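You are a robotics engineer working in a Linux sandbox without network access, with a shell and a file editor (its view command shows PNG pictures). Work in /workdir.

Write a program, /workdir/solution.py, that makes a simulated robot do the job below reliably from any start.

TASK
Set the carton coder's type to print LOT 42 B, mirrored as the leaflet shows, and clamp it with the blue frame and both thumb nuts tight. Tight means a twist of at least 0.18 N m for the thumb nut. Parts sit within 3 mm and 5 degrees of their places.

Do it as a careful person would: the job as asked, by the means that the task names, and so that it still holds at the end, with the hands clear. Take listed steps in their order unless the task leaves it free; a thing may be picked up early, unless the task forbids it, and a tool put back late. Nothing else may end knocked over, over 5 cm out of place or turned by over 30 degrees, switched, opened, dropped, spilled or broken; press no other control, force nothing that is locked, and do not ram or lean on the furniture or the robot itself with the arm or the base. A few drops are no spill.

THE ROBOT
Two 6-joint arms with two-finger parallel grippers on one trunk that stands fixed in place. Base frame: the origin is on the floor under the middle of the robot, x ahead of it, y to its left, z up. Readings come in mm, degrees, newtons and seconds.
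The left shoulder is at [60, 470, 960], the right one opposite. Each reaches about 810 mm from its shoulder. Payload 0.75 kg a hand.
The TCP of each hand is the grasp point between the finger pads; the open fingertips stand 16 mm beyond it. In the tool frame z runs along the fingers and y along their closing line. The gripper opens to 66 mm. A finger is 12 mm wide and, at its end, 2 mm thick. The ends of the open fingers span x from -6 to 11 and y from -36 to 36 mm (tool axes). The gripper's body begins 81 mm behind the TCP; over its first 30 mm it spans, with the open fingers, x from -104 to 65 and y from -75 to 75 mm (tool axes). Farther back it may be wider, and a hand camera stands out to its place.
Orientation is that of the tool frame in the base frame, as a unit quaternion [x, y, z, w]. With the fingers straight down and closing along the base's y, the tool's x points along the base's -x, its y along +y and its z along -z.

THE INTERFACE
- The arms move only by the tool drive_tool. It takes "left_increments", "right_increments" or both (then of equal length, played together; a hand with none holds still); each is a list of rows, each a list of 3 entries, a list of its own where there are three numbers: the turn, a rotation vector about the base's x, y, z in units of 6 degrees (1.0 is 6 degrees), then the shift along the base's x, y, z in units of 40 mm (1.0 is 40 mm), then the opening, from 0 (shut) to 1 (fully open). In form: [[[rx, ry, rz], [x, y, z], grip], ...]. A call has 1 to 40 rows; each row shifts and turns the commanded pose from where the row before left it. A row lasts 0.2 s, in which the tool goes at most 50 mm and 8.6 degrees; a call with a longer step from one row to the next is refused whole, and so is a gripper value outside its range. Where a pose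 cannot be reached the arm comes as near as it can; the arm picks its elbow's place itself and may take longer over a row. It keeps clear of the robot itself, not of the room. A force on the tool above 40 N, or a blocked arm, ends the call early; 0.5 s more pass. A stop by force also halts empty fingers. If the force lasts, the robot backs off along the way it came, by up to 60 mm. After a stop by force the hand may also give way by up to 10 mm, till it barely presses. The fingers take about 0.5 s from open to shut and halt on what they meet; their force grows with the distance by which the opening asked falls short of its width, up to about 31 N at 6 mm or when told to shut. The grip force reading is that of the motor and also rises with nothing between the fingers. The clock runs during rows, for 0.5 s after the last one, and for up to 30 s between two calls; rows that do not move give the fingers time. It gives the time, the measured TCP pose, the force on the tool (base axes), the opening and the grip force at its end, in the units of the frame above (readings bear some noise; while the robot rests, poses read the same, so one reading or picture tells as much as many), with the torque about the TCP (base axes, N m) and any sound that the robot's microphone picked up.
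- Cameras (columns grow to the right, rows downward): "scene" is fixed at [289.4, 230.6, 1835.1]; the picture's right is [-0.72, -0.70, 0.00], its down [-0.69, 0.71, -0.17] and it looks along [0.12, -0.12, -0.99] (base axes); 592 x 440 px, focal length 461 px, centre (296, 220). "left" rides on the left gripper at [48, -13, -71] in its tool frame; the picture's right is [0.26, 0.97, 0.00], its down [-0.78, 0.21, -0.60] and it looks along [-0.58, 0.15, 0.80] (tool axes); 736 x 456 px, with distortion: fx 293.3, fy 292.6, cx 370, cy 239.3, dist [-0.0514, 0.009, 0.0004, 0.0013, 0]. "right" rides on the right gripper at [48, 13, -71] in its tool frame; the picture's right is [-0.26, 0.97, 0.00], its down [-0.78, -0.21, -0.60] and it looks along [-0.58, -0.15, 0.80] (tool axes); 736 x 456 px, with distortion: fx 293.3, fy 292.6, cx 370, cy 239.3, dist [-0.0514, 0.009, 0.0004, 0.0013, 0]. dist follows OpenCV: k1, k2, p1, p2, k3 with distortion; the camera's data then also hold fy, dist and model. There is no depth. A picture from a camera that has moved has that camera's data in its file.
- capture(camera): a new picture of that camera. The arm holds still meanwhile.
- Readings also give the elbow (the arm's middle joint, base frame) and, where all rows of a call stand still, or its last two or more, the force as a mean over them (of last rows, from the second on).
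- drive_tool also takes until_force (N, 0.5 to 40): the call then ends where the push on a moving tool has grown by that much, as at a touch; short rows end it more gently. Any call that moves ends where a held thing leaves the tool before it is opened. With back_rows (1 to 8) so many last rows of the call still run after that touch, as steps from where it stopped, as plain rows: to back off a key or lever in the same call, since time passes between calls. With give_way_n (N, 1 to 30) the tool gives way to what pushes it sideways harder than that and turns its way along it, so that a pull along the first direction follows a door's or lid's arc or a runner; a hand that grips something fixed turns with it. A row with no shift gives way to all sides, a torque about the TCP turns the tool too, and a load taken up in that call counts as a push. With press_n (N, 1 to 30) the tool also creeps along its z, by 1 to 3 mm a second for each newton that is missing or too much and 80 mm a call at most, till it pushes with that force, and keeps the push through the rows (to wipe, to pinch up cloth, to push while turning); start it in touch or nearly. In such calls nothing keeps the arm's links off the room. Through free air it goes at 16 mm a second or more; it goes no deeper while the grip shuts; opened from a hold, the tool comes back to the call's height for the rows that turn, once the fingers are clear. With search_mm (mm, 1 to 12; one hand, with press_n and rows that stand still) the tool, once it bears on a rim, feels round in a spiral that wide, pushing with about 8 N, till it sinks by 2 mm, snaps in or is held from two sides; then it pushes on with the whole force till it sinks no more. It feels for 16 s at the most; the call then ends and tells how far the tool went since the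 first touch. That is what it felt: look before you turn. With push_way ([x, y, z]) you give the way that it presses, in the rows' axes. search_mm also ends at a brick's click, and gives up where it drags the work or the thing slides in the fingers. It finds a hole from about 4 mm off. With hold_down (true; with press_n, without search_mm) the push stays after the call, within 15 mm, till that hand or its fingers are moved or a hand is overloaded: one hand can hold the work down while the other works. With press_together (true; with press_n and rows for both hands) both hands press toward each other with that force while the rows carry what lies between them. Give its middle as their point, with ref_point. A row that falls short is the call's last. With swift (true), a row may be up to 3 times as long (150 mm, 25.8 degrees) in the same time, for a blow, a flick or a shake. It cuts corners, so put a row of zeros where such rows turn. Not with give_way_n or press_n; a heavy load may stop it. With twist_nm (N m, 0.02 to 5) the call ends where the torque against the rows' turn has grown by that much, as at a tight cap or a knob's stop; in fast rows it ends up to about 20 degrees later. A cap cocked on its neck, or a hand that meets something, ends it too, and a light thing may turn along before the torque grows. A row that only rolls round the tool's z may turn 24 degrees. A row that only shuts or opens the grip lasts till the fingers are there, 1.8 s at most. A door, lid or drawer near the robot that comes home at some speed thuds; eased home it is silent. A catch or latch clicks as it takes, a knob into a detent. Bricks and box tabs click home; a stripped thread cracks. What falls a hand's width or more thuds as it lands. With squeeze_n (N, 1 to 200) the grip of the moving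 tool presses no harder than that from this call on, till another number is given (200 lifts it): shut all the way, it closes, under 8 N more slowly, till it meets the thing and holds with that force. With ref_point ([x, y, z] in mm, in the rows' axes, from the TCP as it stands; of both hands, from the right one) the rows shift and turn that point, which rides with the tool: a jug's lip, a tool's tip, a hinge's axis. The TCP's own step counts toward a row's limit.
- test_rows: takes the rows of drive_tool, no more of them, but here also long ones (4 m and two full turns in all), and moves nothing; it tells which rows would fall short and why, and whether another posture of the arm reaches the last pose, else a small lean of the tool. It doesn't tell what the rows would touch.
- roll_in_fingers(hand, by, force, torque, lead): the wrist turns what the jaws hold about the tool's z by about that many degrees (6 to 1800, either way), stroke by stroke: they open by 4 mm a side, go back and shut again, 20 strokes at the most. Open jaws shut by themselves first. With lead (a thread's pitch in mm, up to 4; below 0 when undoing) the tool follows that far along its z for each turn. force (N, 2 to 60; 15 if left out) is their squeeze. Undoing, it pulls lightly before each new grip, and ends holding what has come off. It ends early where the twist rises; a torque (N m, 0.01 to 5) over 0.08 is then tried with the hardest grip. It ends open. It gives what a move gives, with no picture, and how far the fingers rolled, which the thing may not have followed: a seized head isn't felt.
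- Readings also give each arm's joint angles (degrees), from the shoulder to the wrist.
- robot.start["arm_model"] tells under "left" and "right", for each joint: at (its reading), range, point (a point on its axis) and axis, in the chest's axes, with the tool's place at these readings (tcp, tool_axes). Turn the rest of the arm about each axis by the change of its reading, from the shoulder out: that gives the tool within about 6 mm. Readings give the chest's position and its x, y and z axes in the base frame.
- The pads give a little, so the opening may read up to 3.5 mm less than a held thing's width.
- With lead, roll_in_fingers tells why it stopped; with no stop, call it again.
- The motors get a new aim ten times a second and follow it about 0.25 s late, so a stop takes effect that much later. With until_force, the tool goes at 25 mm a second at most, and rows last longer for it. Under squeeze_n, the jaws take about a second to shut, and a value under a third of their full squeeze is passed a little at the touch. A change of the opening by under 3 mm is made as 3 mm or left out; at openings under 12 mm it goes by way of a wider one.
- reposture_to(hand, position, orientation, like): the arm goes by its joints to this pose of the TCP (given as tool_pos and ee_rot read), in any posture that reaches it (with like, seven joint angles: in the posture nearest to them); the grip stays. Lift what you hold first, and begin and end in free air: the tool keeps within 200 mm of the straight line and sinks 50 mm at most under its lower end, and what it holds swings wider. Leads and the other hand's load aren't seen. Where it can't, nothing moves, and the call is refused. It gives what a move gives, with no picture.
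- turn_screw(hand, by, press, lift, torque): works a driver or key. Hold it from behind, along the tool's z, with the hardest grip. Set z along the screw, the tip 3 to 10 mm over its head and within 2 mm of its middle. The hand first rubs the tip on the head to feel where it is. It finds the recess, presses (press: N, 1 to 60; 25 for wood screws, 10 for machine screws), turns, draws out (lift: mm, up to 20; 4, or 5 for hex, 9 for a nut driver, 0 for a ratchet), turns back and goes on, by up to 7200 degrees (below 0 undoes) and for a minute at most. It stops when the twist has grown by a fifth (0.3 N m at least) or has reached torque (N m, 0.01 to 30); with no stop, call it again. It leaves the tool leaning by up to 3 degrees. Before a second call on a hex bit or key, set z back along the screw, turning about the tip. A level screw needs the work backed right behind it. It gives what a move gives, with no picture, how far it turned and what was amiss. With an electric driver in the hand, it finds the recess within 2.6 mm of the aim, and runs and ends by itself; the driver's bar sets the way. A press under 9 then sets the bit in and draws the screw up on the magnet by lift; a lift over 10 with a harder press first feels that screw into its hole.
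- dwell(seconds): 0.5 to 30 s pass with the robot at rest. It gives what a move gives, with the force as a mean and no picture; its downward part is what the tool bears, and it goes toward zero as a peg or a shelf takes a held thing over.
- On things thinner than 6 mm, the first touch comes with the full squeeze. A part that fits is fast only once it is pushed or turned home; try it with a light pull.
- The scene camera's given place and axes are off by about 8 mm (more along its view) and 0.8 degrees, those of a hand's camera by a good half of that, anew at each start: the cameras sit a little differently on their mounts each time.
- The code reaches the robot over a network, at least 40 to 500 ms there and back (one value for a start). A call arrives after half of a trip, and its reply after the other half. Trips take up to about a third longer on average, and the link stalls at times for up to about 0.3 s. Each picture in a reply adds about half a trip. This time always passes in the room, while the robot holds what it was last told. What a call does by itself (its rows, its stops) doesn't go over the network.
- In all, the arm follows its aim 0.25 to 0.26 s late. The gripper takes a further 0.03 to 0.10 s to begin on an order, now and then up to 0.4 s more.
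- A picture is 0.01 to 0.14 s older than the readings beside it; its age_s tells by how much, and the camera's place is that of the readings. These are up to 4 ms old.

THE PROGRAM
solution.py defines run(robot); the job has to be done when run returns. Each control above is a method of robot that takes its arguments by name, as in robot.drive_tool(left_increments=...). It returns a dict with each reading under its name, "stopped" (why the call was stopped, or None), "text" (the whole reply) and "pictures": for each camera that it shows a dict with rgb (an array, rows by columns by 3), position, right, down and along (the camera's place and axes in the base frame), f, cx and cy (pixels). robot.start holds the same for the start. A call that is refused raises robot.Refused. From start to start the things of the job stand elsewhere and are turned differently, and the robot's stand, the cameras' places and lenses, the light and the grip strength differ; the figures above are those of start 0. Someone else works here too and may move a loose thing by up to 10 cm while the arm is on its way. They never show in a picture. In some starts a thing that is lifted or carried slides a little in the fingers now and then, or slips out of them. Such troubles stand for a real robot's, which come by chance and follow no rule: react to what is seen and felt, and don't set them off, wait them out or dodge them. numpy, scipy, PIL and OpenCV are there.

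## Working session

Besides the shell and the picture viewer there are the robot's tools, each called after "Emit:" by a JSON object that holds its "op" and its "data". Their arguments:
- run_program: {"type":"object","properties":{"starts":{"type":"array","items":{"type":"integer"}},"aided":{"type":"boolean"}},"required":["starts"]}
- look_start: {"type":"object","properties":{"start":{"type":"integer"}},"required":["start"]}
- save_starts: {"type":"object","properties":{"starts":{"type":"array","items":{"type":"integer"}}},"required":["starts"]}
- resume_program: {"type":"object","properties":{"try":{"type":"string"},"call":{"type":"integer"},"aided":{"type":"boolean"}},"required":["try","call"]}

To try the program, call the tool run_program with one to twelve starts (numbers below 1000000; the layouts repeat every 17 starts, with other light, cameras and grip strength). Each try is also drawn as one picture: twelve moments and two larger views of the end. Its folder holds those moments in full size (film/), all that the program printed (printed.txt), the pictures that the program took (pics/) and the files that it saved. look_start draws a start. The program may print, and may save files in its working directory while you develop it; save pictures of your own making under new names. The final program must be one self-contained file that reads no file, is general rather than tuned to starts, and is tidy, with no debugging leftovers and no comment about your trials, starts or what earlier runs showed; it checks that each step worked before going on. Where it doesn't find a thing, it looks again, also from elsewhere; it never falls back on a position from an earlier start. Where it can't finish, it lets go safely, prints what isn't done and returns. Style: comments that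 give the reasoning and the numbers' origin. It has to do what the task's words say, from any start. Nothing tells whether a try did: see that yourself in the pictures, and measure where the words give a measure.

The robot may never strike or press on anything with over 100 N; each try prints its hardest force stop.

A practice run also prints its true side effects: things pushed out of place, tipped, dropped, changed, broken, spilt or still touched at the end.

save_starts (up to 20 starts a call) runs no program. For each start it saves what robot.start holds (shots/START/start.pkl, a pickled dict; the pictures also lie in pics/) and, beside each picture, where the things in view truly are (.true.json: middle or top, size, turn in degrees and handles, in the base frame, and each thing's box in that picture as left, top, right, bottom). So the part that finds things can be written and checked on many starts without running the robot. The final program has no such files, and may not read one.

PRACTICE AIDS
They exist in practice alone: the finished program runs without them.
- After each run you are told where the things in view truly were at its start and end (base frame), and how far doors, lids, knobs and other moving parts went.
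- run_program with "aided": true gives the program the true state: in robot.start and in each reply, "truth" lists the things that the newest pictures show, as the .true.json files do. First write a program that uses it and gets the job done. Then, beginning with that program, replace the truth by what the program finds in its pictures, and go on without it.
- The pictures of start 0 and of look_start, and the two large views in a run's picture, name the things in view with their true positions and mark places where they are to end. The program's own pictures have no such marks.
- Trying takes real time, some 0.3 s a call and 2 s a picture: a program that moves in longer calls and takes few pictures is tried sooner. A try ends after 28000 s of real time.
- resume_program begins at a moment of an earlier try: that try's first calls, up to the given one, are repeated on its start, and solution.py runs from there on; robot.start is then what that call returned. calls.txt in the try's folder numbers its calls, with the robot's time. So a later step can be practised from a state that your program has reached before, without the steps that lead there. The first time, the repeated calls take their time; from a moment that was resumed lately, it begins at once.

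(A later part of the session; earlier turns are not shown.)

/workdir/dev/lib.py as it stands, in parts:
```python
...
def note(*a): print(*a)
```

View /workdir/tmp/a.png

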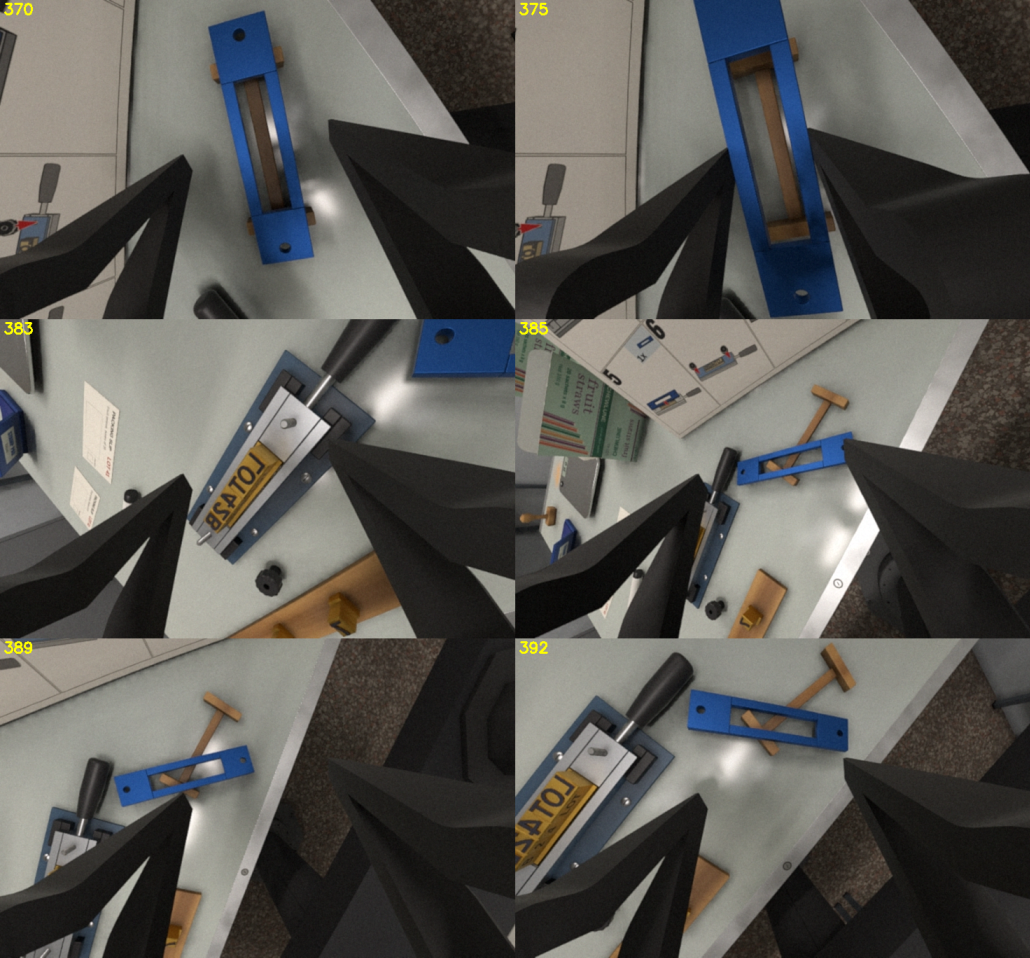

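Emit:
{"op": "run_program", "data": {"starts": [20417,73106,118935,204861,317529,402288,556043,611777,738450,829314,904126,987653]}}

```text
start 20417: the program ran to its end; ended at 1455 s after 683 calls; force stops 0; side effects: none; picture: runs/055_start20417/film.png
truly, at the start (base frame, mm): letter b type block middle [330.0, -87.0, 755.0], turned -45.0 degrees; figure two type block middle [431.0, 362.0, 755.0], turned 47.0 degrees; figure four type block middle [455.0, -36.0, 755.0], turned 132.0 degrees; word lot type block middle [528.0, 249.0, 755.0], turned -160.0 degrees; clamp frame middle [395.0, -209.0, 756.0], turned -85.0 degrees; thumb nut middle [454.0, 243.0, 753.0], turned 73.0 degrees; thumb nut middle [526.0, 341.0, 753.0], turned -128.0 degrees; frame rest middle [395.0, -209.0, 747.0], turned -85.0 degrees; figure one type block middle [392.0, 124.0, 763.0], turned -91.0 degrees; figure seven type block middle [390.0, 33.0, 763.0], turned -91.0 degrees; type board middle [392.0, 139.0, 745.0], turned -91.0 degrees; letter a type block middle [395.0, 239.0, 763.0], turned -91.0 degrees; type holder middle [523.0, -39.0, 763.0], turned -91.0 degrees; leaflet middle [564.0, -358.0, 874.0], turned -136.0 degrees; rear open box tuck flap middle [736.0, -132.0, 913.0], turned to 62.0 degrees (shut 10.0, open 80.0); marker pen middle [645.0, 206.0, 750.0], turned 7.0 degrees
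truly, at the end (base frame, mm): letter b type block middle [526.0, 39.0, 769.0], turned -92.0 degrees; figure two type block middle [525.0, 23.0, 769.0], turned -92.0 degrees; figure four type block middle [525.0, 8.0, 769.0], turned -92.0 degrees; word lot type block middle [524.0, -19.0, 769.0], turned -92.0 degrees; clamp frame middle [525.0, 7.0, 766.0], turned 88.0 degrees; thumb nut middle [522.0, -64.0, 781.0], turned -7.0 degrees; thumb nut middle [526.0, 76.0, 781.0], turned -146.0 degrees; leaflet middle [564.0, -358.0, 874.0], turned -136.0 degrees; letter a type block middle [395.0, 239.0, 763.0], turned -91.0 degrees; frame rest middle [395.0, -209.0, 747.0], turned -85.0 degrees
truly, parts that move: rear open box tuck flap turns from 10 (shut) to 80 (open) degrees: 62 at the start, 62 to 62 on the way, 62 at the end; rear open box lid turns from 0 (shut) to 115 (open) degrees: 115 at the start, 115 to 115 on the way, 115 at the end; rear open box right dust flap turns from 0 (shut) to 150 (open) degrees: 112 at the start, 112 to 112 on the way, 112 at the end; rear open box left dust flap turns from 0 (shut) to 150 (open) degrees: 112 at the start, 112 to 112 on the way, 112 at the end

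start 73106: the program ran to its end; ended at 1750 s after 673 calls; force stops 0; side effects: none; picture: runs/055_start73106/film.png
truly, at the start (base frame, mm): letter b type block middle [445.0, 145.0, 761.0], turned 17.0 degrees; figure two type block middle [487.0, 109.0, 755.0], turned 44.0 degrees; figure four type block middle [509.0, 134.0, 761.0], turned 179.0 degrees; word lot type block middle [271.0, -37.0, 761.0], turned -169.0 degrees; clamp frame middle [358.0, -155.0, 763.0], turned -81.0 degrees; thumb nut middle [526.0, 84.0, 760.0], turned 147.0 degrees; thumb nut middle [402.0, 3.0, 760.0], turned -114.0 degrees; frame rest middle [358.0, -155.0, 754.0], turned -81.0 degrees; figure seven type block middle [341.0, 26.0, 769.0], turned -101.0 degrees; type holder middle [461.0, -68.0, 769.0], turned -101.0 degrees; figure one type block middle [359.0, 115.0, 769.0], turned -101.0 degrees; letter a type block middle [380.0, 228.0, 769.0], turned -101.0 degrees; type board middle [361.0, 130.0, 752.0], turned -101.0 degrees; leaflet middle [448.0, -389.0, 880.0], turned -146.0 degrees; rear open box tuck flap middle [655.0, -195.0, 920.0], turned to 62.0 degrees (shut 10.0, open 80.0); rear open box lid middle [675.0, -196.0, 863.0], turned to 115.0 degrees (shut 0.0, open 115.0)
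truly, at the end (base frame, mm): letter b type block middle [476.0, 9.0, 775.0], turned -101.0 degrees; figure two type block middle [473.0, -7.0, 775.0], turned -101.0 degrees; figure four type block middle [470.0, -22.0, 775.0], turned -101.0 degrees; word lot type block middle [465.0, -47.0, 775.0], turned -101.0 degrees; clamp frame middle [470.0, -24.0, 772.0], turned 79.0 degrees; thumb nut middle [483.0, 45.0, 787.0], turned -26.0 degrees; thumb nut middle [456.0, -92.0, 787.0], turned 79.0 degrees; leaflet middle [448.0, -389.0, 880.0], turned -146.0 degrees; letter a type block middle [380.0, 228.0, 769.0], turned -101.0 degrees; sweet sachet middle [475.0, -676.0, 751.0], turned -121.0 degrees; sweet sachet middle [485.0, -687.0, 756.0], turned -114.0 degrees
truly, parts that move: rear open box tuck flap turns from 10 (shut) to 80 (open) degrees: 62 at the start, 62 to 62 on the way, 62 at the end; rear open box lid turns from 0 (shut) to 115 (open) degrees: 115 at the start, 115 to 115 on the way, 115 at the end; rear open box right dust flap turns from 0 (shut) to 150 (open) degrees: 112 at the start, 112 to 112 on the way, 112 at the end

start 118935: the program ran to its end; ended at 1897 s after 834 calls; force stops 0; side effects: none; picture: runs/055_start118935/film.png
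truly, at the start (base frame, mm): letter b type block middle [458.0, 53.0, 756.0], turned 38.0 degrees; figure two type block middle [547.0, 26.0, 756.0], turned -71.0 degrees; figure four type block middle [563.0, 80.0, 756.0], turned -143.0 degrees; word lot type block middle [434.0, 210.0, 756.0], turned 150.0 degrees; clamp frame middle [318.0, -279.0, 758.0], turned -91.0 degrees; thumb nut middle [465.0, 105.0, 755.0], turned 141.0 degrees; thumb nut middle [406.0, -188.0, 755.0], turned -30.0 degrees; figure one type block middle [370.0, -2.0, 764.0], turned -98.0 degrees; letter a type block middle [386.0, 112.0, 764.0], turned -98.0 degrees; type board middle [372.0, 13.0, 747.0], turned -98.0 degrees; leaflet middle [487.0, -500.0, 876.0], turned -143.0 degrees; figure seven type block middle [358.0, -92.0, 764.0], turned -98.0 degrees; rear open box tuck flap middle [684.0, -295.0, 915.0], turned to 62.0 degrees (shut 10.0, open 80.0); rear open box lid middle [703.0, -295.0, 858.0], turned to 115.0 degrees (shut 0.0, open 115.0); frame rest middle [318.0, -279.0, 749.0], turned -91.0 degrees; type holder middle [482.0, -179.0, 765.0], turned -98.0 degrees
truly, at the end (base frame, mm): letter b type block middle [493.0, -99.0, 770.0], turned -98.0 degrees; figure two type block middle [491.0, -117.0, 770.0], turned -98.0 degrees; figure four type block middle [488.0, -132.0, 770.0], turned -98.0 degrees; word lot type block middle [485.0, -158.0, 770.0], turned -98.0 degrees; clamp frame middle [489.0, -133.0, 768.0], turned 82.0 degrees; thumb nut middle [498.0, -64.0, 783.0], turned 15.0 degrees; thumb nut middle [479.0, -203.0, 782.0], turned -88.0 degrees; leaflet middle [487.0, -500.0, 876.0], turned -143.0 degrees; frame rest middle [318.0, -279.0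, 749.0], turned -91.0 degrees
truly, parts that move: rear open box tuck flap turns from 10 (shut) to 80 (open) degrees: 62 at the start, 62 to 62 on the way, 62 at the end; rear open box lid turns from 0 (shut) to 115 (open) degrees: 115 at the start, 115 to 115 on the way, 115 at the end; rear open box left dust flap turns from 0 (shut) to 150 (open) degrees: 112 at the start, 112 to 112 on the way, 112 at the end; rear open box right dust flap turns from 0 (shut) to 150 (open) degrees: 112 at the start, 112 to 112 on the way, 112 at the end
Trying again: the left arm halted: stopped in row 7 (left hand): the held thing left the tool; the commanded pose is now the measured one
Trying again: the 4 does not come into a grip that fits it
Trying again: the right arm halted: stopped in row 4 (right hand): the held thing left the tool; the commanded pose is now the measured one

start 204861: the program ran to its end; ended at 1402 s after 602 calls; force stops 0; side effects: none; picture: runs/055_start204861/film.png
truly, at the start (base frame, mm): letter b type block middle [477.0, 307.0, 761.0], turned -146.0 degrees; figure two type block middle [528.0, 301.0, 761.0], turned 112.0 degrees; figure four type block middle [306.0, 316.0, 761.0], turned -126.0 degrees; word lot type block middle [481.0, 243.0, 761.0], turned -64.0 degrees; clamp frame middle [384.0, -80.0, 762.0], turned -104.0 degrees; thumb nut middle [495.0, 424.0, 759.0], turned -72.0 degrees; thumb nut middle [369.0, 457.0, 759.0], turned 15.0 degrees; figure seven type block middle [369.0, 118.0, 769.0], turned -86.0 degrees; frame rest middle [384.0, -80.0, 753.0], turned -104.0 degrees; figure one type block middle [363.0, 209.0, 769.0], turned -86.0 degrees; letter a type block middle [355.0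, 324.0, 769.0], turned -86.0 degrees; type holder middle [508.0, 58.0, 769.0], turned -86.0 degrees; type board middle [362.0, 224.0, 751.0], turned -86.0 degrees; marker cap middle [596.0, 363.0, 755.0], turned 12.0 degrees; leaflet middle [577.0, -256.0, 880.0], turned -131.0 degrees
truly, at the end (base frame, mm): letter b type block middle [503.0, 137.0, 775.0], turned -86.0 degrees; figure two type block middle [504.0, 120.0, 775.0], turned -87.0 degrees; figure four type block middle [505.0, 104.0, 775.0], turned -87.0 degrees; word lot type block middle [507.0, 78.0, 775.0], turned -87.0 degrees; clamp frame middle [506.0, 102.0, 772.0], turned -87.0 degrees; thumb nut middle [509.0, 33.0, 787.0], turned 79.0 degrees; thumb nut middle [501.0, 173.0, 787.0], turned 151.0 degrees; letter a type block middle [355.0, 324.0, 769.0], turned -86.0 degrees; figure one type block middle [363.0, 209.0, 769.0], turned -86.0 degrees; type board middle [362.0, 224.0, 751.0], turned -86.0 degrees
truly, parts that move: rear open box tuck flap turns from 10 (shut) to 80 (open) degrees: 62 at the start, 62 to 62 on the way, 62 at the end; rear open box lid turns from 0 (shut) to 115 (open) degrees: 115 at the start, 115 to 115 on the way, 115 at the end; rear open box right dust flap turns from 0 (shut) to 150 (open) degrees: 112 at the start, 112 to 112 on the way, 112 at the end

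start 317529: the program ran to its end; ended at 1791 s after 720 calls; force stops 0; side effects: none; picture: runs/055_start317529/film.png
truly, at the start (base frame, mm): letter b type block middle [458.0, 53.0, 759.0], turned 38.0 degrees; figure two type block middle [547.0, 26.0, 759.0], turned -71.0 degrees; figure four type block middle [563.0, 80.0, 759.0], turned -143.0 degrees; word lot type block middle [434.0, 210.0, 759.0], turned 150.0 degrees; clamp frame middle [318.0, -279.0, 760.0], turned -91.0 degrees; thumb nut middle [465.0, 105.0, 757.0], turned 141.0 degrees; thumb nut middle [406.0, -188.0, 757.0], turned -30.0 degrees; frame rest middle [318.0, -279.0, 751.0], turned -91.0 degrees; figure seven type block middle [358.0, -92.0, 767.0], turned -98.0 degrees; type holder middle [482.0, -179.0, 767.0], turned -98.0 degrees; figure one type block middle [370.0, -2.0, 767.0], turned -98.0 degrees; type board middle [372.0, 13.0, 749.0], turned -98.0 degrees; rear open box tuck flap middle [684.0, -295.0, 917.0], turned to 62.0 degrees (shut 10.0, open 80.0); leaflet middle [487.0, -500.0, 878.0], turned -143.0 degrees; rear open box lid middle [703.0, -295.0, 861.0], turned to 115.0 degrees (shut 0.0, open 115.0); letter a type block middle [386.0, 112.0, 767.0], turned -98.0 degrees
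truly, at the end (base frame, mm): letter b type block middle [493.0, -101.0, 773.0], turned -98.0 degrees; figure two type block middle [491.0, -117.0, 773.0], turned -98.0 degrees; figure four type block middle [489.0, -132.0, 773.0], turned -98.0 degrees; word lot type block middle [485.0, -158.0, 773.0], turned -98.0 degrees; clamp frame middle [489.0, -134.0, 770.0], turned 82.0 degrees; thumb nut middle [498.0, -64.0, 785.0], turned -2.0 degrees; thumb nut middle [479.0, -203.0, 785.0], turned -68.0 degrees; leaflet middle [487.0, -500.0, 878.0], turned -143.0 degrees; frame rest middle [318.0, -279.0, 751.0], turned -91.0 degrees
truly, parts that move: rear open box tuck flap turns from 10 (shut) to 80 (open) degrees: 62 at the start, 62 to 62 on the way, 62 at the end; rear open box lid turns from 0 (shut) to 115 (open) degrees: 115 at the start, 115 to 115 on the way, 115 at the end; rear open box right dust flap turns from 0 (shut) to 150 (open) degrees: 112 at the start, 112 to 112 on the way, 112 at the end
Trying again: the LOT is not where it was

start 402288: the program ran to its end; ended at 1562 s after 682 calls; force stops 0; side effects: none; picture: runs/055_start402288/film.png
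truly, at the start (base frame, mm): letter b type block middle [330.0, -87.0, 763.0], turned -45.0 degrees; figure two type block middle [431.0, 362.0, 763.0], turned 47.0 degrees; figure four type block middle [455.0, -36.0, 763.0], turned 132.0 degrees; word lot type block middle [528.0, 248.0, 763.0], turned -160.0 degrees; clamp frame middle [395.0, -209.0, 765.0], turned -85.0 degrees; thumb nut middle [454.0, 243.0, 762.0], turned 73.0 degrees; thumb nut middle [526.0, 341.0, 762.0], turned -128.0 degrees; frame rest middle [395.0, -209.0, 756.0], turned -85.0 degrees; figure one type block middle [392.0, 124.0, 771.0], turned -91.0 degrees; letter a type block middle [395.0, 239.0, 771.0], turned -91.0 degrees; type board middle [392.0, 139.0, 754.0], turned -91.0 degrees; figure seven type block middle [390.0, 33.0, 771.0], turned -91.0 degrees; type holder middle [523.0, -39.0, 771.0], turned -91.0 degrees; leaflet middle [564.0, -358.0, 882.0], turned -136.0 degrees; rear open box tuck flap middle [736.0, -132.0, 921.0], turned to 62.0 degrees (shut 10.0, open 80.0)
truly, at the end (base frame, mm): letter b type block middle [526.0, 39.0, 777.0], turned -92.0 degrees; figure two type block middle [525.0, 23.0, 777.0], turned -92.0 degrees; figure four type block middle [525.0, 7.0, 777.0], turned -92.0 degrees; word lot type block middle [524.0, -19.0, 777.0], turned -92.0 degrees; clamp frame middle [525.0, 7.0, 774.0], turned 88.0 degrees; thumb nut middle [522.0, -64.0, 789.0], turned -162.0 degrees; thumb nut middle [526.0, 76.0, 789.0], turned -150.0 degrees; leaflet middle [564.0, -358.0, 882.0], turned -136.0 degrees; letter a type block middle [395.0, 239.0, 771.0], turned -91.0 degrees; frame rest middle [395.0, -209.0, 756.0], turned -85.0 degrees
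truly, parts that move: rear open box tuck flap turns from 10 (shut) to 80 (open) degrees: 62 at the start, 62 to 62 on the way, 62 at the end; rear open box lid turns from 0 (shut) to 115 (open) degrees: 115 at the start, 115 to 115 on the way, 115 at the end; rear open box right dust flap turns from 0 (shut) to 150 (open) degrees: 112 at the start, 112 to 112 on the way, 112 at the end; rear open box left dust flap turns from 0 (shut) to 150 (open) degrees: 112 at the start, 112 to 112 on the way, 112 at the end

start 556043: the program ran to its end; ended at 1484 s after 718 calls; force stops 0; side effects: none; picture: runs/055_start556043/film.png
truly, at the start (base frame, mm): letter b type block middle [530.0, 203.0, 760.0], turned -89.0 degrees; figure two type block middle [528.0, 128.0, 760.0], turned -76.0 degrees; figure four type block middle [456.0, 51.0, 760.0], turned -172.0 degrees; word lot type block middle [451.0, 258.0, 760.0], turned 97.0 degrees; clamp frame middle [366.0, -210.0, 761.0], turned -88.0 degrees; thumb nut middle [458.0, 113.0, 758.0], turned -41.0 degrees; thumb nut middle [320.0, 173.0, 758.0], turned 27.0 degrees; letter a type block middle [386.0, 205.0, 768.0], turned -88.0 degrees; figure one type block middle [390.0, 90.0, 768.0], turned -88.0 degrees; figure seven type block middle [394.0, -1.0, 768.0], turned -88.0 degrees; type board middle [390.0, 105.0, 750.0], turned -88.0 degrees; frame rest middle [366.0, -210.0, 752.0], turned -88.0 degrees; type holder middle [531.0, -65.0, 768.0], turned -88.0 degrees; marker cap middle [628.0, 238.0, 754.0], turned 10.0 degrees; marker pen middle [638.0, 187.0, 755.0], turned 10.0 degrees; leaflet middle [591.0, -381.0, 879.0], turned -133.0 degrees
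truly, at the end (base frame, mm): letter b type block middle [529.0, 15.0, 774.0], turned -88.0 degrees; figure two type block middle [530.0, -3.0, 774.0], turned -88.0 degrees; figure four type block middle [530.0, -18.0, 774.0], turned -88.0 degrees; word lot type block middle [531.0, -44.0, 774.0], turned -88.0 degrees; clamp frame middle [530.0, -19.0, 771.0], turned 92.0 degrees; thumb nut middle [532.0, -90.0, 786.0], turned 125.0 degrees; thumb nut middle [527.0, 50.0, 786.0], turned -145.0 degrees; leaflet middle [591.0, -381.0, 879.0], turned -133.0 degrees; frame rest middle [365.0, -210.0, 752.0], turned -88.0 degrees; letter a type block middle [386.0, 205.0, 768.0], turned -88.0 degrees
truly, parts that move: rear open box tuck flap turns from 10 (shut) to 80 (open) degrees: 62 at the start, 62 to 62 on the way, 62 at the end; rear open box lid turns from 0 (shut) to 115 (open) degrees: 115 at the start, 115 to 115 on the way, 115 at the end; rear open box right dust flap turns from 0 (shut) to 150 (open) degrees: 112 at the start, 112 to 112 on the way, 112 at the end
Trying again: the B is not where it was

start 611777: the program ran to its end; ended at 1497 s after 642 calls; force stops 0; side effects: none; picture: runs/055_start611777/film.png
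truly, at the start (base frame, mm): letter b type block middle [411.0, 165.0, 765.0], turned -128.0 degrees; figure two type block middle [345.0, -72.0, 759.0], turned 169.0 degrees; figure four type block middle [403.0, 27.0, 765.0], turned 86.0 degrees; word lot type block middle [527.0, 287.0, 765.0], turned -167.0 degrees; clamp frame middle [299.0, -196.0, 767.0], turned -94.0 degrees; thumb nut middle [445.0, 112.0, 764.0], turned -105.0 degrees; thumb nut middle [446.0, 231.0, 764.0], turned -132.0 degrees; letter a type block middle [366.0, 220.0, 773.0], turned -96.0 degrees; figure one type block middle [354.0, 106.0, 773.0], turned -96.0 degrees; type board middle [356.0, 121.0, 756.0], turned -96.0 degrees; frame rest middle [299.0, -196.0, 758.0], turned -94.0 degrees; figure seven type block middle [345.0, 15.0, 773.0], turned -96.0 degrees; type holder middle [473.0, -67.0, 773.0], turned -96.0 degrees; leaflet middle [489.0, -389.0, 884.0], turned -141.0 degrees; marker cap middle [610.0, 220.0, 760.0], turned 2.0 degrees; marker pen middle [613.0, 167.0, 761.0], turned 2.0 degrees
truly, at the end (base frame, mm): letter b type block middle [481.0, 11.0, 779.0], turned -96.0 degrees; figure two type block middle [479.0, -5.0, 779.0], turned -96.0 degrees; figure four type block middle [478.0, -21.0, 779.0], turned -96.0 degrees; word lot type block middle [475.0, -47.0, 779.0], turned -96.0 degrees; clamp frame middle [478.0, -22.0, 776.0], turned -96.0 degrees; thumb nut middle [470.0, -92.0, 791.0], turned 163.0 degrees; thumb nut middle [485.0, 47.0, 791.0], turned -133.0 degrees; leaflet middle [489.0, -389.0, 884.0], turned -141.0 degrees; letter a type block middle [366.0, 220.0, 773.0], turned -96.0 degrees; frame rest middle [300.0, -195.0, 758.0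], turned -94.0 degrees
truly, parts that move: rear open box tuck flap turns from 10 (shut) to 80 (open) degrees: 62 at the start, 62 to 62 on the way, 62 at the end; rear open box lid turns from 0 (shut) to 115 (open) degrees: 115 at the start, 115 to 115 on the way, 115 at the end; rear open box right dust flap turns from 0 (shut) to 150 (open) degrees: 112 at the start, 112 to 112 on the way, 112 at the end

start 738450: the program ran to its end; ended at 1940 s after 748 calls; force stops 0; side effects: none; picture: runs/055_start738450/film.png
truly, at the start (base frame, mm): letter b type block middle [514.0, 331.0, 770.0], turned -36.0 degrees; figure two type block middle [307.0, 47.0, 770.0], turned -136.0 degrees; figure four type block middle [404.0, 147.0, 770.0], turned -20.0 degrees; word lot type block middle [477.0, 202.0, 770.0], turned 78.0 degrees; clamp frame middle [418.0, -259.0, 772.0], turned -106.0 degrees; thumb nut middle [441.0, -16.0, 769.0], turned -73.0 degrees; thumb nut middle [451.0, 107.0, 769.0], turned 113.0 degrees; letter a type block middle [352.0, 162.0, 778.0], turned -82.0 degrees; figure seven type block middle [379.0, -43.0, 778.0], turned -82.0 degrees; marker cap middle [589.0, 218.0, 765.0], turned 16.0 degrees; figure one type block middle [367.0, 48.0, 778.0], turned -82.0 degrees; type board middle [365.0, 63.0, 761.0], turned -82.0 degrees; marker pen middle [605.0, 168.0, 766.0], turned 16.0 degrees; frame rest middle [418.0, -259.0, 763.0], turned -106.0 degrees; type holder middle [522.0, -93.0, 779.0], turned -82.0 degrees; packing slip middle [715.0, 271.0, 757.0], turned 92.0 degrees
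truly, at the end (base frame, mm): letter b type block middle [512.0, -16.0, 784.0], turned -83.0 degrees; figure two type block middle [515.0, -32.0, 784.0], turned -83.0 degrees; figure four type block middle [517.0, -47.0, 784.0], turned -83.0 degrees; word lot type block middle [519.0, -73.0, 784.0], turned -83.0 degrees; clamp frame middle [517.0, -48.0, 782.0], turned -83.0 degrees; thumb nut middle [525.0, -118.0, 797.0], turned 157.0 degrees; thumb nut middle [507.0, 21.0, 797.0], turned -75.0 degrees; frame rest middle [417.0, -259.0, 763.0], turned -106.0 degrees; leaflet middle [613.0, -402.0, 890.0], turned -127.0 degrees; letter a type block middle [352.0, 162.0, 778.0], turned -82.0 degrees
truly, parts that move: rear open box tuck flap turns from 10 (shut) to 80 (open) degrees: 62 at the start, 62 to 62 on the way, 62 at the end; rear open box lid turns from 0 (shut) to 115 (open) degrees: 115 at the start, 115 to 115 on the way, 115 at the end; rear open box right dust flap turns from 0 (shut) to 150 (open) degrees: 112 at the start, 112 to 112 on the way, 112 at the end; rear open box left dust flap turns from 0 (shut) to 150 (open) degrees: 112 at the start, 112 to 112 on the way, 112 at the end

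start 829314: the program ran to its end; ended at 1743 s after 712 calls; force stops 0; side effects: none; picture: runs/055_start829314/film.png
truly, at the start (base frame, mm): letter b type block middle [458.0, 53.0, 765.0], turned 38.0 degrees; figure two type block middle [547.0, 26.0, 765.0], turned -71.0 degrees; figure four type block middle [563.0, 80.0, 765.0], turned -143.0 degrees; word lot type block middle [434.0, 210.0, 765.0], turned 150.0 degrees; clamp frame middle [318.0, -279.0, 766.0], turned -91.0 degrees; thumb nut middle [465.0, 105.0, 763.0], turned 141.0 degrees; thumb nut middle [407.0, -187.0, 763.0], turned -30.0 degrees; letter a type block middle [386.0, 112.0, 773.0], turned -98.0 degrees; figure one type block middle [370.0, -2.0, 773.0], turned -98.0 degrees; type board middle [372.0, 13.0, 755.0], turned -98.0 degrees; figure seven type block middle [358.0, -92.0, 773.0], turned -98.0 degrees; frame rest middle [318.0, -279.0, 757.0], turned -91.0 degrees; type holder middle [483.0, -178.0, 773.0], turned -98.0 degrees; rear open box tuck flap middle [684.0, -295.0, 923.0], turned to 62.0 degrees (shut 10.0, open 80.0); marker cap middle [630.0, 103.0, 759.0], turned 0.0 degrees; marker pen middle [631.0, 51.0, 760.0], turned 0.0 degrees
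truly, at the end (base frame, mm): letter b type block middle [494.0, -100.0, 778.0], turned -98.0 degrees; figure two type block middle [491.0, -116.0, 778.0], turned -98.0 degrees; figure four type block middle [489.0, -132.0, 778.0], turned -98.0 degrees; word lot type block middle [486.0, -157.0, 778.0], turned -98.0 degrees; clamp frame middle [490.0, -134.0, 776.0], turned 82.0 degrees; thumb nut middle [498.0, -64.0, 791.0], turned -38.0 degrees; thumb nut middle [479.0, -203.0, 791.0], turned -12.0 degrees; leaflet middle [488.0, -500.0, 884.0], turned -143.0 degrees; frame rest middle [318.0, -279.0, 757.0], turned -91.0 degrees
truly, parts that move: rear open box tuck flap turns from 10 (shut) to 80 (open) degrees: 62 at the start, 62 to 62 on the way, 62 at the end; rear open box lid turns from 0 (shut) to 115 (open) degrees: 115 at the start, 115 to 115 on the way, 115 at the end; rear open box right dust flap turns from 0 (shut) to 150 (open) degrees: 112 at the start, 112 to 112 on the way, 112 at the end

start 904126: the program ran to its end; ended at 1499 s after 686 calls; force stops 0; side effects: none; picture: runs/055_start904126/film.png
truly, at the start (base frame, mm): letter b type block middle [411.0, 165.0, 761.0], turned -128.0 degrees; figure two type block middle [345.0, -72.0, 755.0], turned 169.0 degrees; figure four type block middle [403.0, 27.0, 761.0], turned 86.0 degrees; word lot type block middle [527.0, 287.0, 761.0], turned -167.0 degrees; clamp frame middle [299.0, -196.0, 763.0], turned -94.0 degrees; thumb nut middle [445.0, 112.0, 760.0], turned -105.0 degrees; thumb nut middle [446.0, 231.0, 760.0], turned -132.0 degrees; figure one type block middle [354.0, 106.0, 769.0], turned -96.0 degrees; letter a type block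 middle [366.0, 220.0, 769.0], turned -96.0 degrees; type board middle [356.0, 121.0, 752.0], turned -96.0 degrees; frame rest middle [299.0, -196.0, 754.0], turned -94.0 degrees; figure seven type block middle [345.0, 15.0, 769.0], turned -96.0 degrees; type holder middle [473.0, -67.0, 769.0], turned -96.0 degrees; leaflet middle [489.0, -389.0, 880.0], turned -141.0 degrees; rear open box tuck flap middle [678.0, -177.0, 919.0], turned to 62.0 degrees (shut 10.0, open 80.0); marker pen middle [613.0, 167.0, 757.0], turned 2.0 degrees
truly, at the end (base frame, mm): letter b type block middle [481.0, 11.0, 775.0], turned -96.0 degrees; figure two type block middle [479.0, -5.0, 775.0], turned -96.0 degrees; figure four type block middle [477.0, -21.0, 775.0], turned -96.0 degrees; word lot type block middle [475.0, -47.0, 775.0], turned -96.0 degrees; clamp frame middle [478.0, -22.0, 772.0], turned -96.0 degrees; thumb nut middle [470.0, -92.0, 787.0], turned 106.0 degrees; thumb nut middle [485.0, 47.0, 787.0], turned 4.0 degrees; leaflet middle [489.0, -389.0, 880.0], turned -141.0 degrees; letter a type block middle [366.0, 220.0, 769.0], turned -96.0 degrees; frame rest middle [299.0, -195.0, 754.0], turned -94.0 degrees; sweet sachet middle [565.0, -610.0, 761.0], turned 120.0 degrees
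truly, parts that move: rear open box tuck flap turns from 10 (shut) to 80 (open) degrees: 62 at the start, 62 to 62 on the way, 62 at the end; rear open box lid turns from 0 (shut) to 115 (open) degrees: 115 at the start, 115 to 115 on the way, 115 at the end; rear open box right dust flap turns from 0 (shut) to 150 (open) degrees: 112 at the start, 112 to 112 on the way, 112 at the end; rear open box left dust flap turns from 0 (shut) to 150 (open) degrees: 112 at the start, 112 to 112 on the way, 112 at the end
Trying again: the 4 is not where it was
Trying again: the right arm halted: stopped in row 6 (right hand): the held thing left the tool; the commanded pose is now the measured one

start 987653: the program ran to its end; ended at 1443 s after 675 calls; force stops 0; side effects: none; picture: runs/055_start987653/film.png
truly, at the start (base frame, mm): letter b type block middle [514.0, 331.0, 768.0], turned -36.0 degrees; figure two type block middle [307.0, 47.0, 768.0], turned -136.0 degrees; figure four type block middle [404.0, 147.0, 768.0], turned -20.0 degrees; word lot type block middle [477.0, 202.0, 768.0], turned 78.0 degrees; clamp frame middle [418.0, -260.0, 770.0], turned -106.0 degrees; thumb nut middle [441.0, -16.0, 767.0], turned -73.0 degrees; thumb nut middle [452.0, 107.0, 767.0], turned 113.0 degrees; letter a type block middle [352.0, 161.0, 776.0], turned -82.0 degrees; figure one type block middle [367.0, 47.0, 776.0], turned -82.0 degrees; type board middle [365.0, 62.0, 759.0], turned -82.0 degrees; figure seven type block middle [379.0, -43.0, 776.0], turned -82.0 degrees; frame rest middle [418.0, -260.0, 761.0], turned -106.0 degrees; type holder middle [522.0, -93.0, 777.0], turned -82.0 degrees; marker cap middle [590.0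, 218.0, 763.0], turned 16.0 degrees; marker pen middle [605.0, 168.0, 764.0], turned 16.0 degrees
truly, at the end (base frame, mm): letter b type block middle [512.0, -16.0, 782.0], turned -83.0 degrees; figure two type block middle [515.0, -32.0, 782.0], turned -83.0 degrees; figure four type block middle [516.0, -47.0, 782.0], turned -83.0 degrees; word lot type block middle [520.0, -73.0, 782.0], turned -83.0 degrees; clamp frame middle [517.0, -48.0, 779.0], turned 97.0 degrees; thumb nut middle [525.0, -118.0, 794.0], turned 172.0 degrees; thumb nut middle [507.0, 21.0, 794.0], turned -45.0 degrees; frame rest middle [417.0, -260.0, 761.0], turned -106.0 degrees; leaflet middle [612.0, -402.0, 887.0], turned -127.0 degrees; letter a type block middle [352.0, 161.0, 776.0], turned -82.0 degrees
truly, parts that move: rear open box tuck flap turns from 10 (shut) to 80 (open) degrees: 62 at the start, 62 to 62 on the way, 62 at the end; rear open box lid turns from 0 (shut) to 115 (open) degrees: 115 at the start, 115 to 115 on the way, 115 at the end; rear open box right dust flap turns from 0 (shut) to 150 (open) degrees: 112 at the start, 112 to 112 on the way, 112 at the end; rear open box left dust flap turns from 0 (shut) to 150 (open) degrees: 112 at the start, 112 to 112 on the way, 112 at the end
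```

```bash
cd /workdir && cmp solution.py runs/054_start1040/solution.py && cmp solution.py runs/055_start987653/solution.py && echo "same file as tested" && grep -c "hook\|note(" solution.py
echo "slips:"; grep -c "left the tool" runs/05[45]*/printed.txt | grep -v ":0"; echo "not proven / giving up / not clear:"; grep -l "not proven\|Giving up\|not clear" runs/05[45]*/printed.txt; echo "other retries:"; grep -v "left the tool" runs/05[45]*/printed.txt | grep Trying | cut -c6-120
cat > tmp/chk.py <<'EOF'
import numpy as np
# start: holder z, then B, 2, 4, LOT, frame, nut, nut (x y z) as reported at the end
T='''1040 770 494 -100 775 491 -116 775 489 -131 775 485 -158 775 489 -134 773 498 -64 788 479 -203 788
1041 779 512 -15 784 515 -31 784 516 -47 784 520 -73 784 517 -48 782 525 -118 796 507 21 797
1042 773 505 130 778 507 114 778 508 99 778 510 73 778 508 97 776 502 168 791 512 28 790
1043 771 476 10 777 473 -6 777 470 -22 777 465 -47 777 470 -23 774 483 45 789 456 -92 789
1044 770 529 13 775 529 -3 775 530 -18 775 531 -44 775 531 -19 772 532 -90 787 527 50 787
1045 771 458 19 777 459 3 777 460 -12 777 463 -38 777 461 -14 774 455 56 789 467 -84 789
1046 773 471 -12 779 469 -28 779 468 -44 779 465 -69 779 469 -45 776 460 -114 791 475 25 791
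1047 772 549 -4 777 558 -18 777 566 -31 777 580 -52 777 567 -32 775 528 27 790 604 -91 790
1048 778 503 137 784 504 120 784 505 105 784 507 79 784 506 103 781 509 33 796 500 173 796
1049 780 493 25 785 495 9 785 496 -6 785 499 -32 785 497 -7 783 503 -77 797 489 62 798
1050 776 503 -50 782 504 -66 782 504 -81 782 505 -107 782 505 -84 779 506 -154 794 502 -14 794
1051 766 524 30 772 523 14 772 522 -2 772 520 -28 772 523 -2 769 517 -73 784 526 67 784
20417 763 526 39 769 525 23 769 525 8 769 524 -19 769 525 7 766 522 -64 781 526 76 781
73106 769 476 9 775 473 -7 775 470 -22 775 465 -47 775 470 -24 772 483 45 787 456 -92 787
118935 765 493 -99 770 491 -117 770 488 -132 770 485 -158 770 489 -133 768 498 -64 783 479 -203 782
204861 769 503 137 775 504 120 775 505 104 775 507 78 775 506 102 772 509 33 787 501 173 787
317529 767 493 -101 773 491 -117 773 489 -132 773 485 -158 773 489 -134 770 498 -64 785 479 -203 785
402288 771 526 39 777 525 23 777 525 7 777 524 -19 777 525 7 774 522 -64 789 526 76 789
556043 768 529 15 774 530 -3 774 530 -18 774 531 -44 774 530 -19 771 532 -90 786 527 50 786
611777 773 481 11 779 479 -5 779 478 -21 779 475 -47 779 478 -22 776 470 -92 791 485 47 791
738450 779 512 -16 784 515 -32 784 517 -47 784 519 -73 784 517 -48 782 525 -118 797 507 21 797
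829314 773 494 -100 778 491 -116 778 489 -132 778 486 -157 778 490 -134 776 498 -64 791 479 -203 791
904126 769 481 11 775 479 -5 775 477 -21 775 475 -47 775 478 -22 772 470 -92 787 485 47 787
987653 777 512 -16 782 515 -32 782 516 -47 782 520 -73 782 517 -48 779 525 -118 794 507 21 794'''
W=[]
for l in T.split('\n'):
    v=np.array(l.split(),float);P=v[2:].reshape(7,3);a,b=sorted(P[5:,:2],key=lambda p:p[1]);c=(a+b)/2;u=(a-b)/np.linalg.norm(a-b)
    e=[np.linalg.norm(P[:5,:2]-c-np.outer(np.r_[np.array([-33.5,-17.4,-2.1,24.1])+s,0],u),axis=1).max() for s in(0,.8)]
    W.append([*e,*(P[:,2]-v[1])])
W=np.array(W);print(len(W),'worst mm (row centred / pushed up):',W[:,:2].max(0).round(1),'heights',W[:,2:].min(0),W[:,2:].max(0))
EOF
python3 tmp/chk.py
```

```text
same file as tested
0
slips:
runs/054_start1042/printed.txt:1
runs/054_start1046/printed.txt:1
runs/054_start1048/printed.txt:1
runs/054_start1049/printed.txt:3
runs/055_start118935/printed.txt:2
runs/055_start904126/printed.txt:1
not proven / giving up / not clear:
other retries:
054_start1042/printed.txt:Trying again: the 2 is not where it was
054_start1046/printed.txt:Trying again: the B is not where it was
054_start1049/printed.txt:Trying again: the B does not come into a grip that fits it
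054_start1049/printed.txt:Trying again: the right hand is held up 7 mm from its aim
055_start118935/printed.txt:Trying again: the 4 does not come into a grip that fits it
055_start317529/printed.txt:Trying again: the LOT is not where it was
055_start556043/printed.txt:Trying again: the B is not where it was
055_start904126/printed.txt:Trying again: the 4 is not where it was
24 worst mm (row centred / pushed up): [1.8 2.4] heights [ 5.  5.  5.  5.  2. 17. 17.] [ 6.  6.  6.  6.  3. 18. 18.]
```

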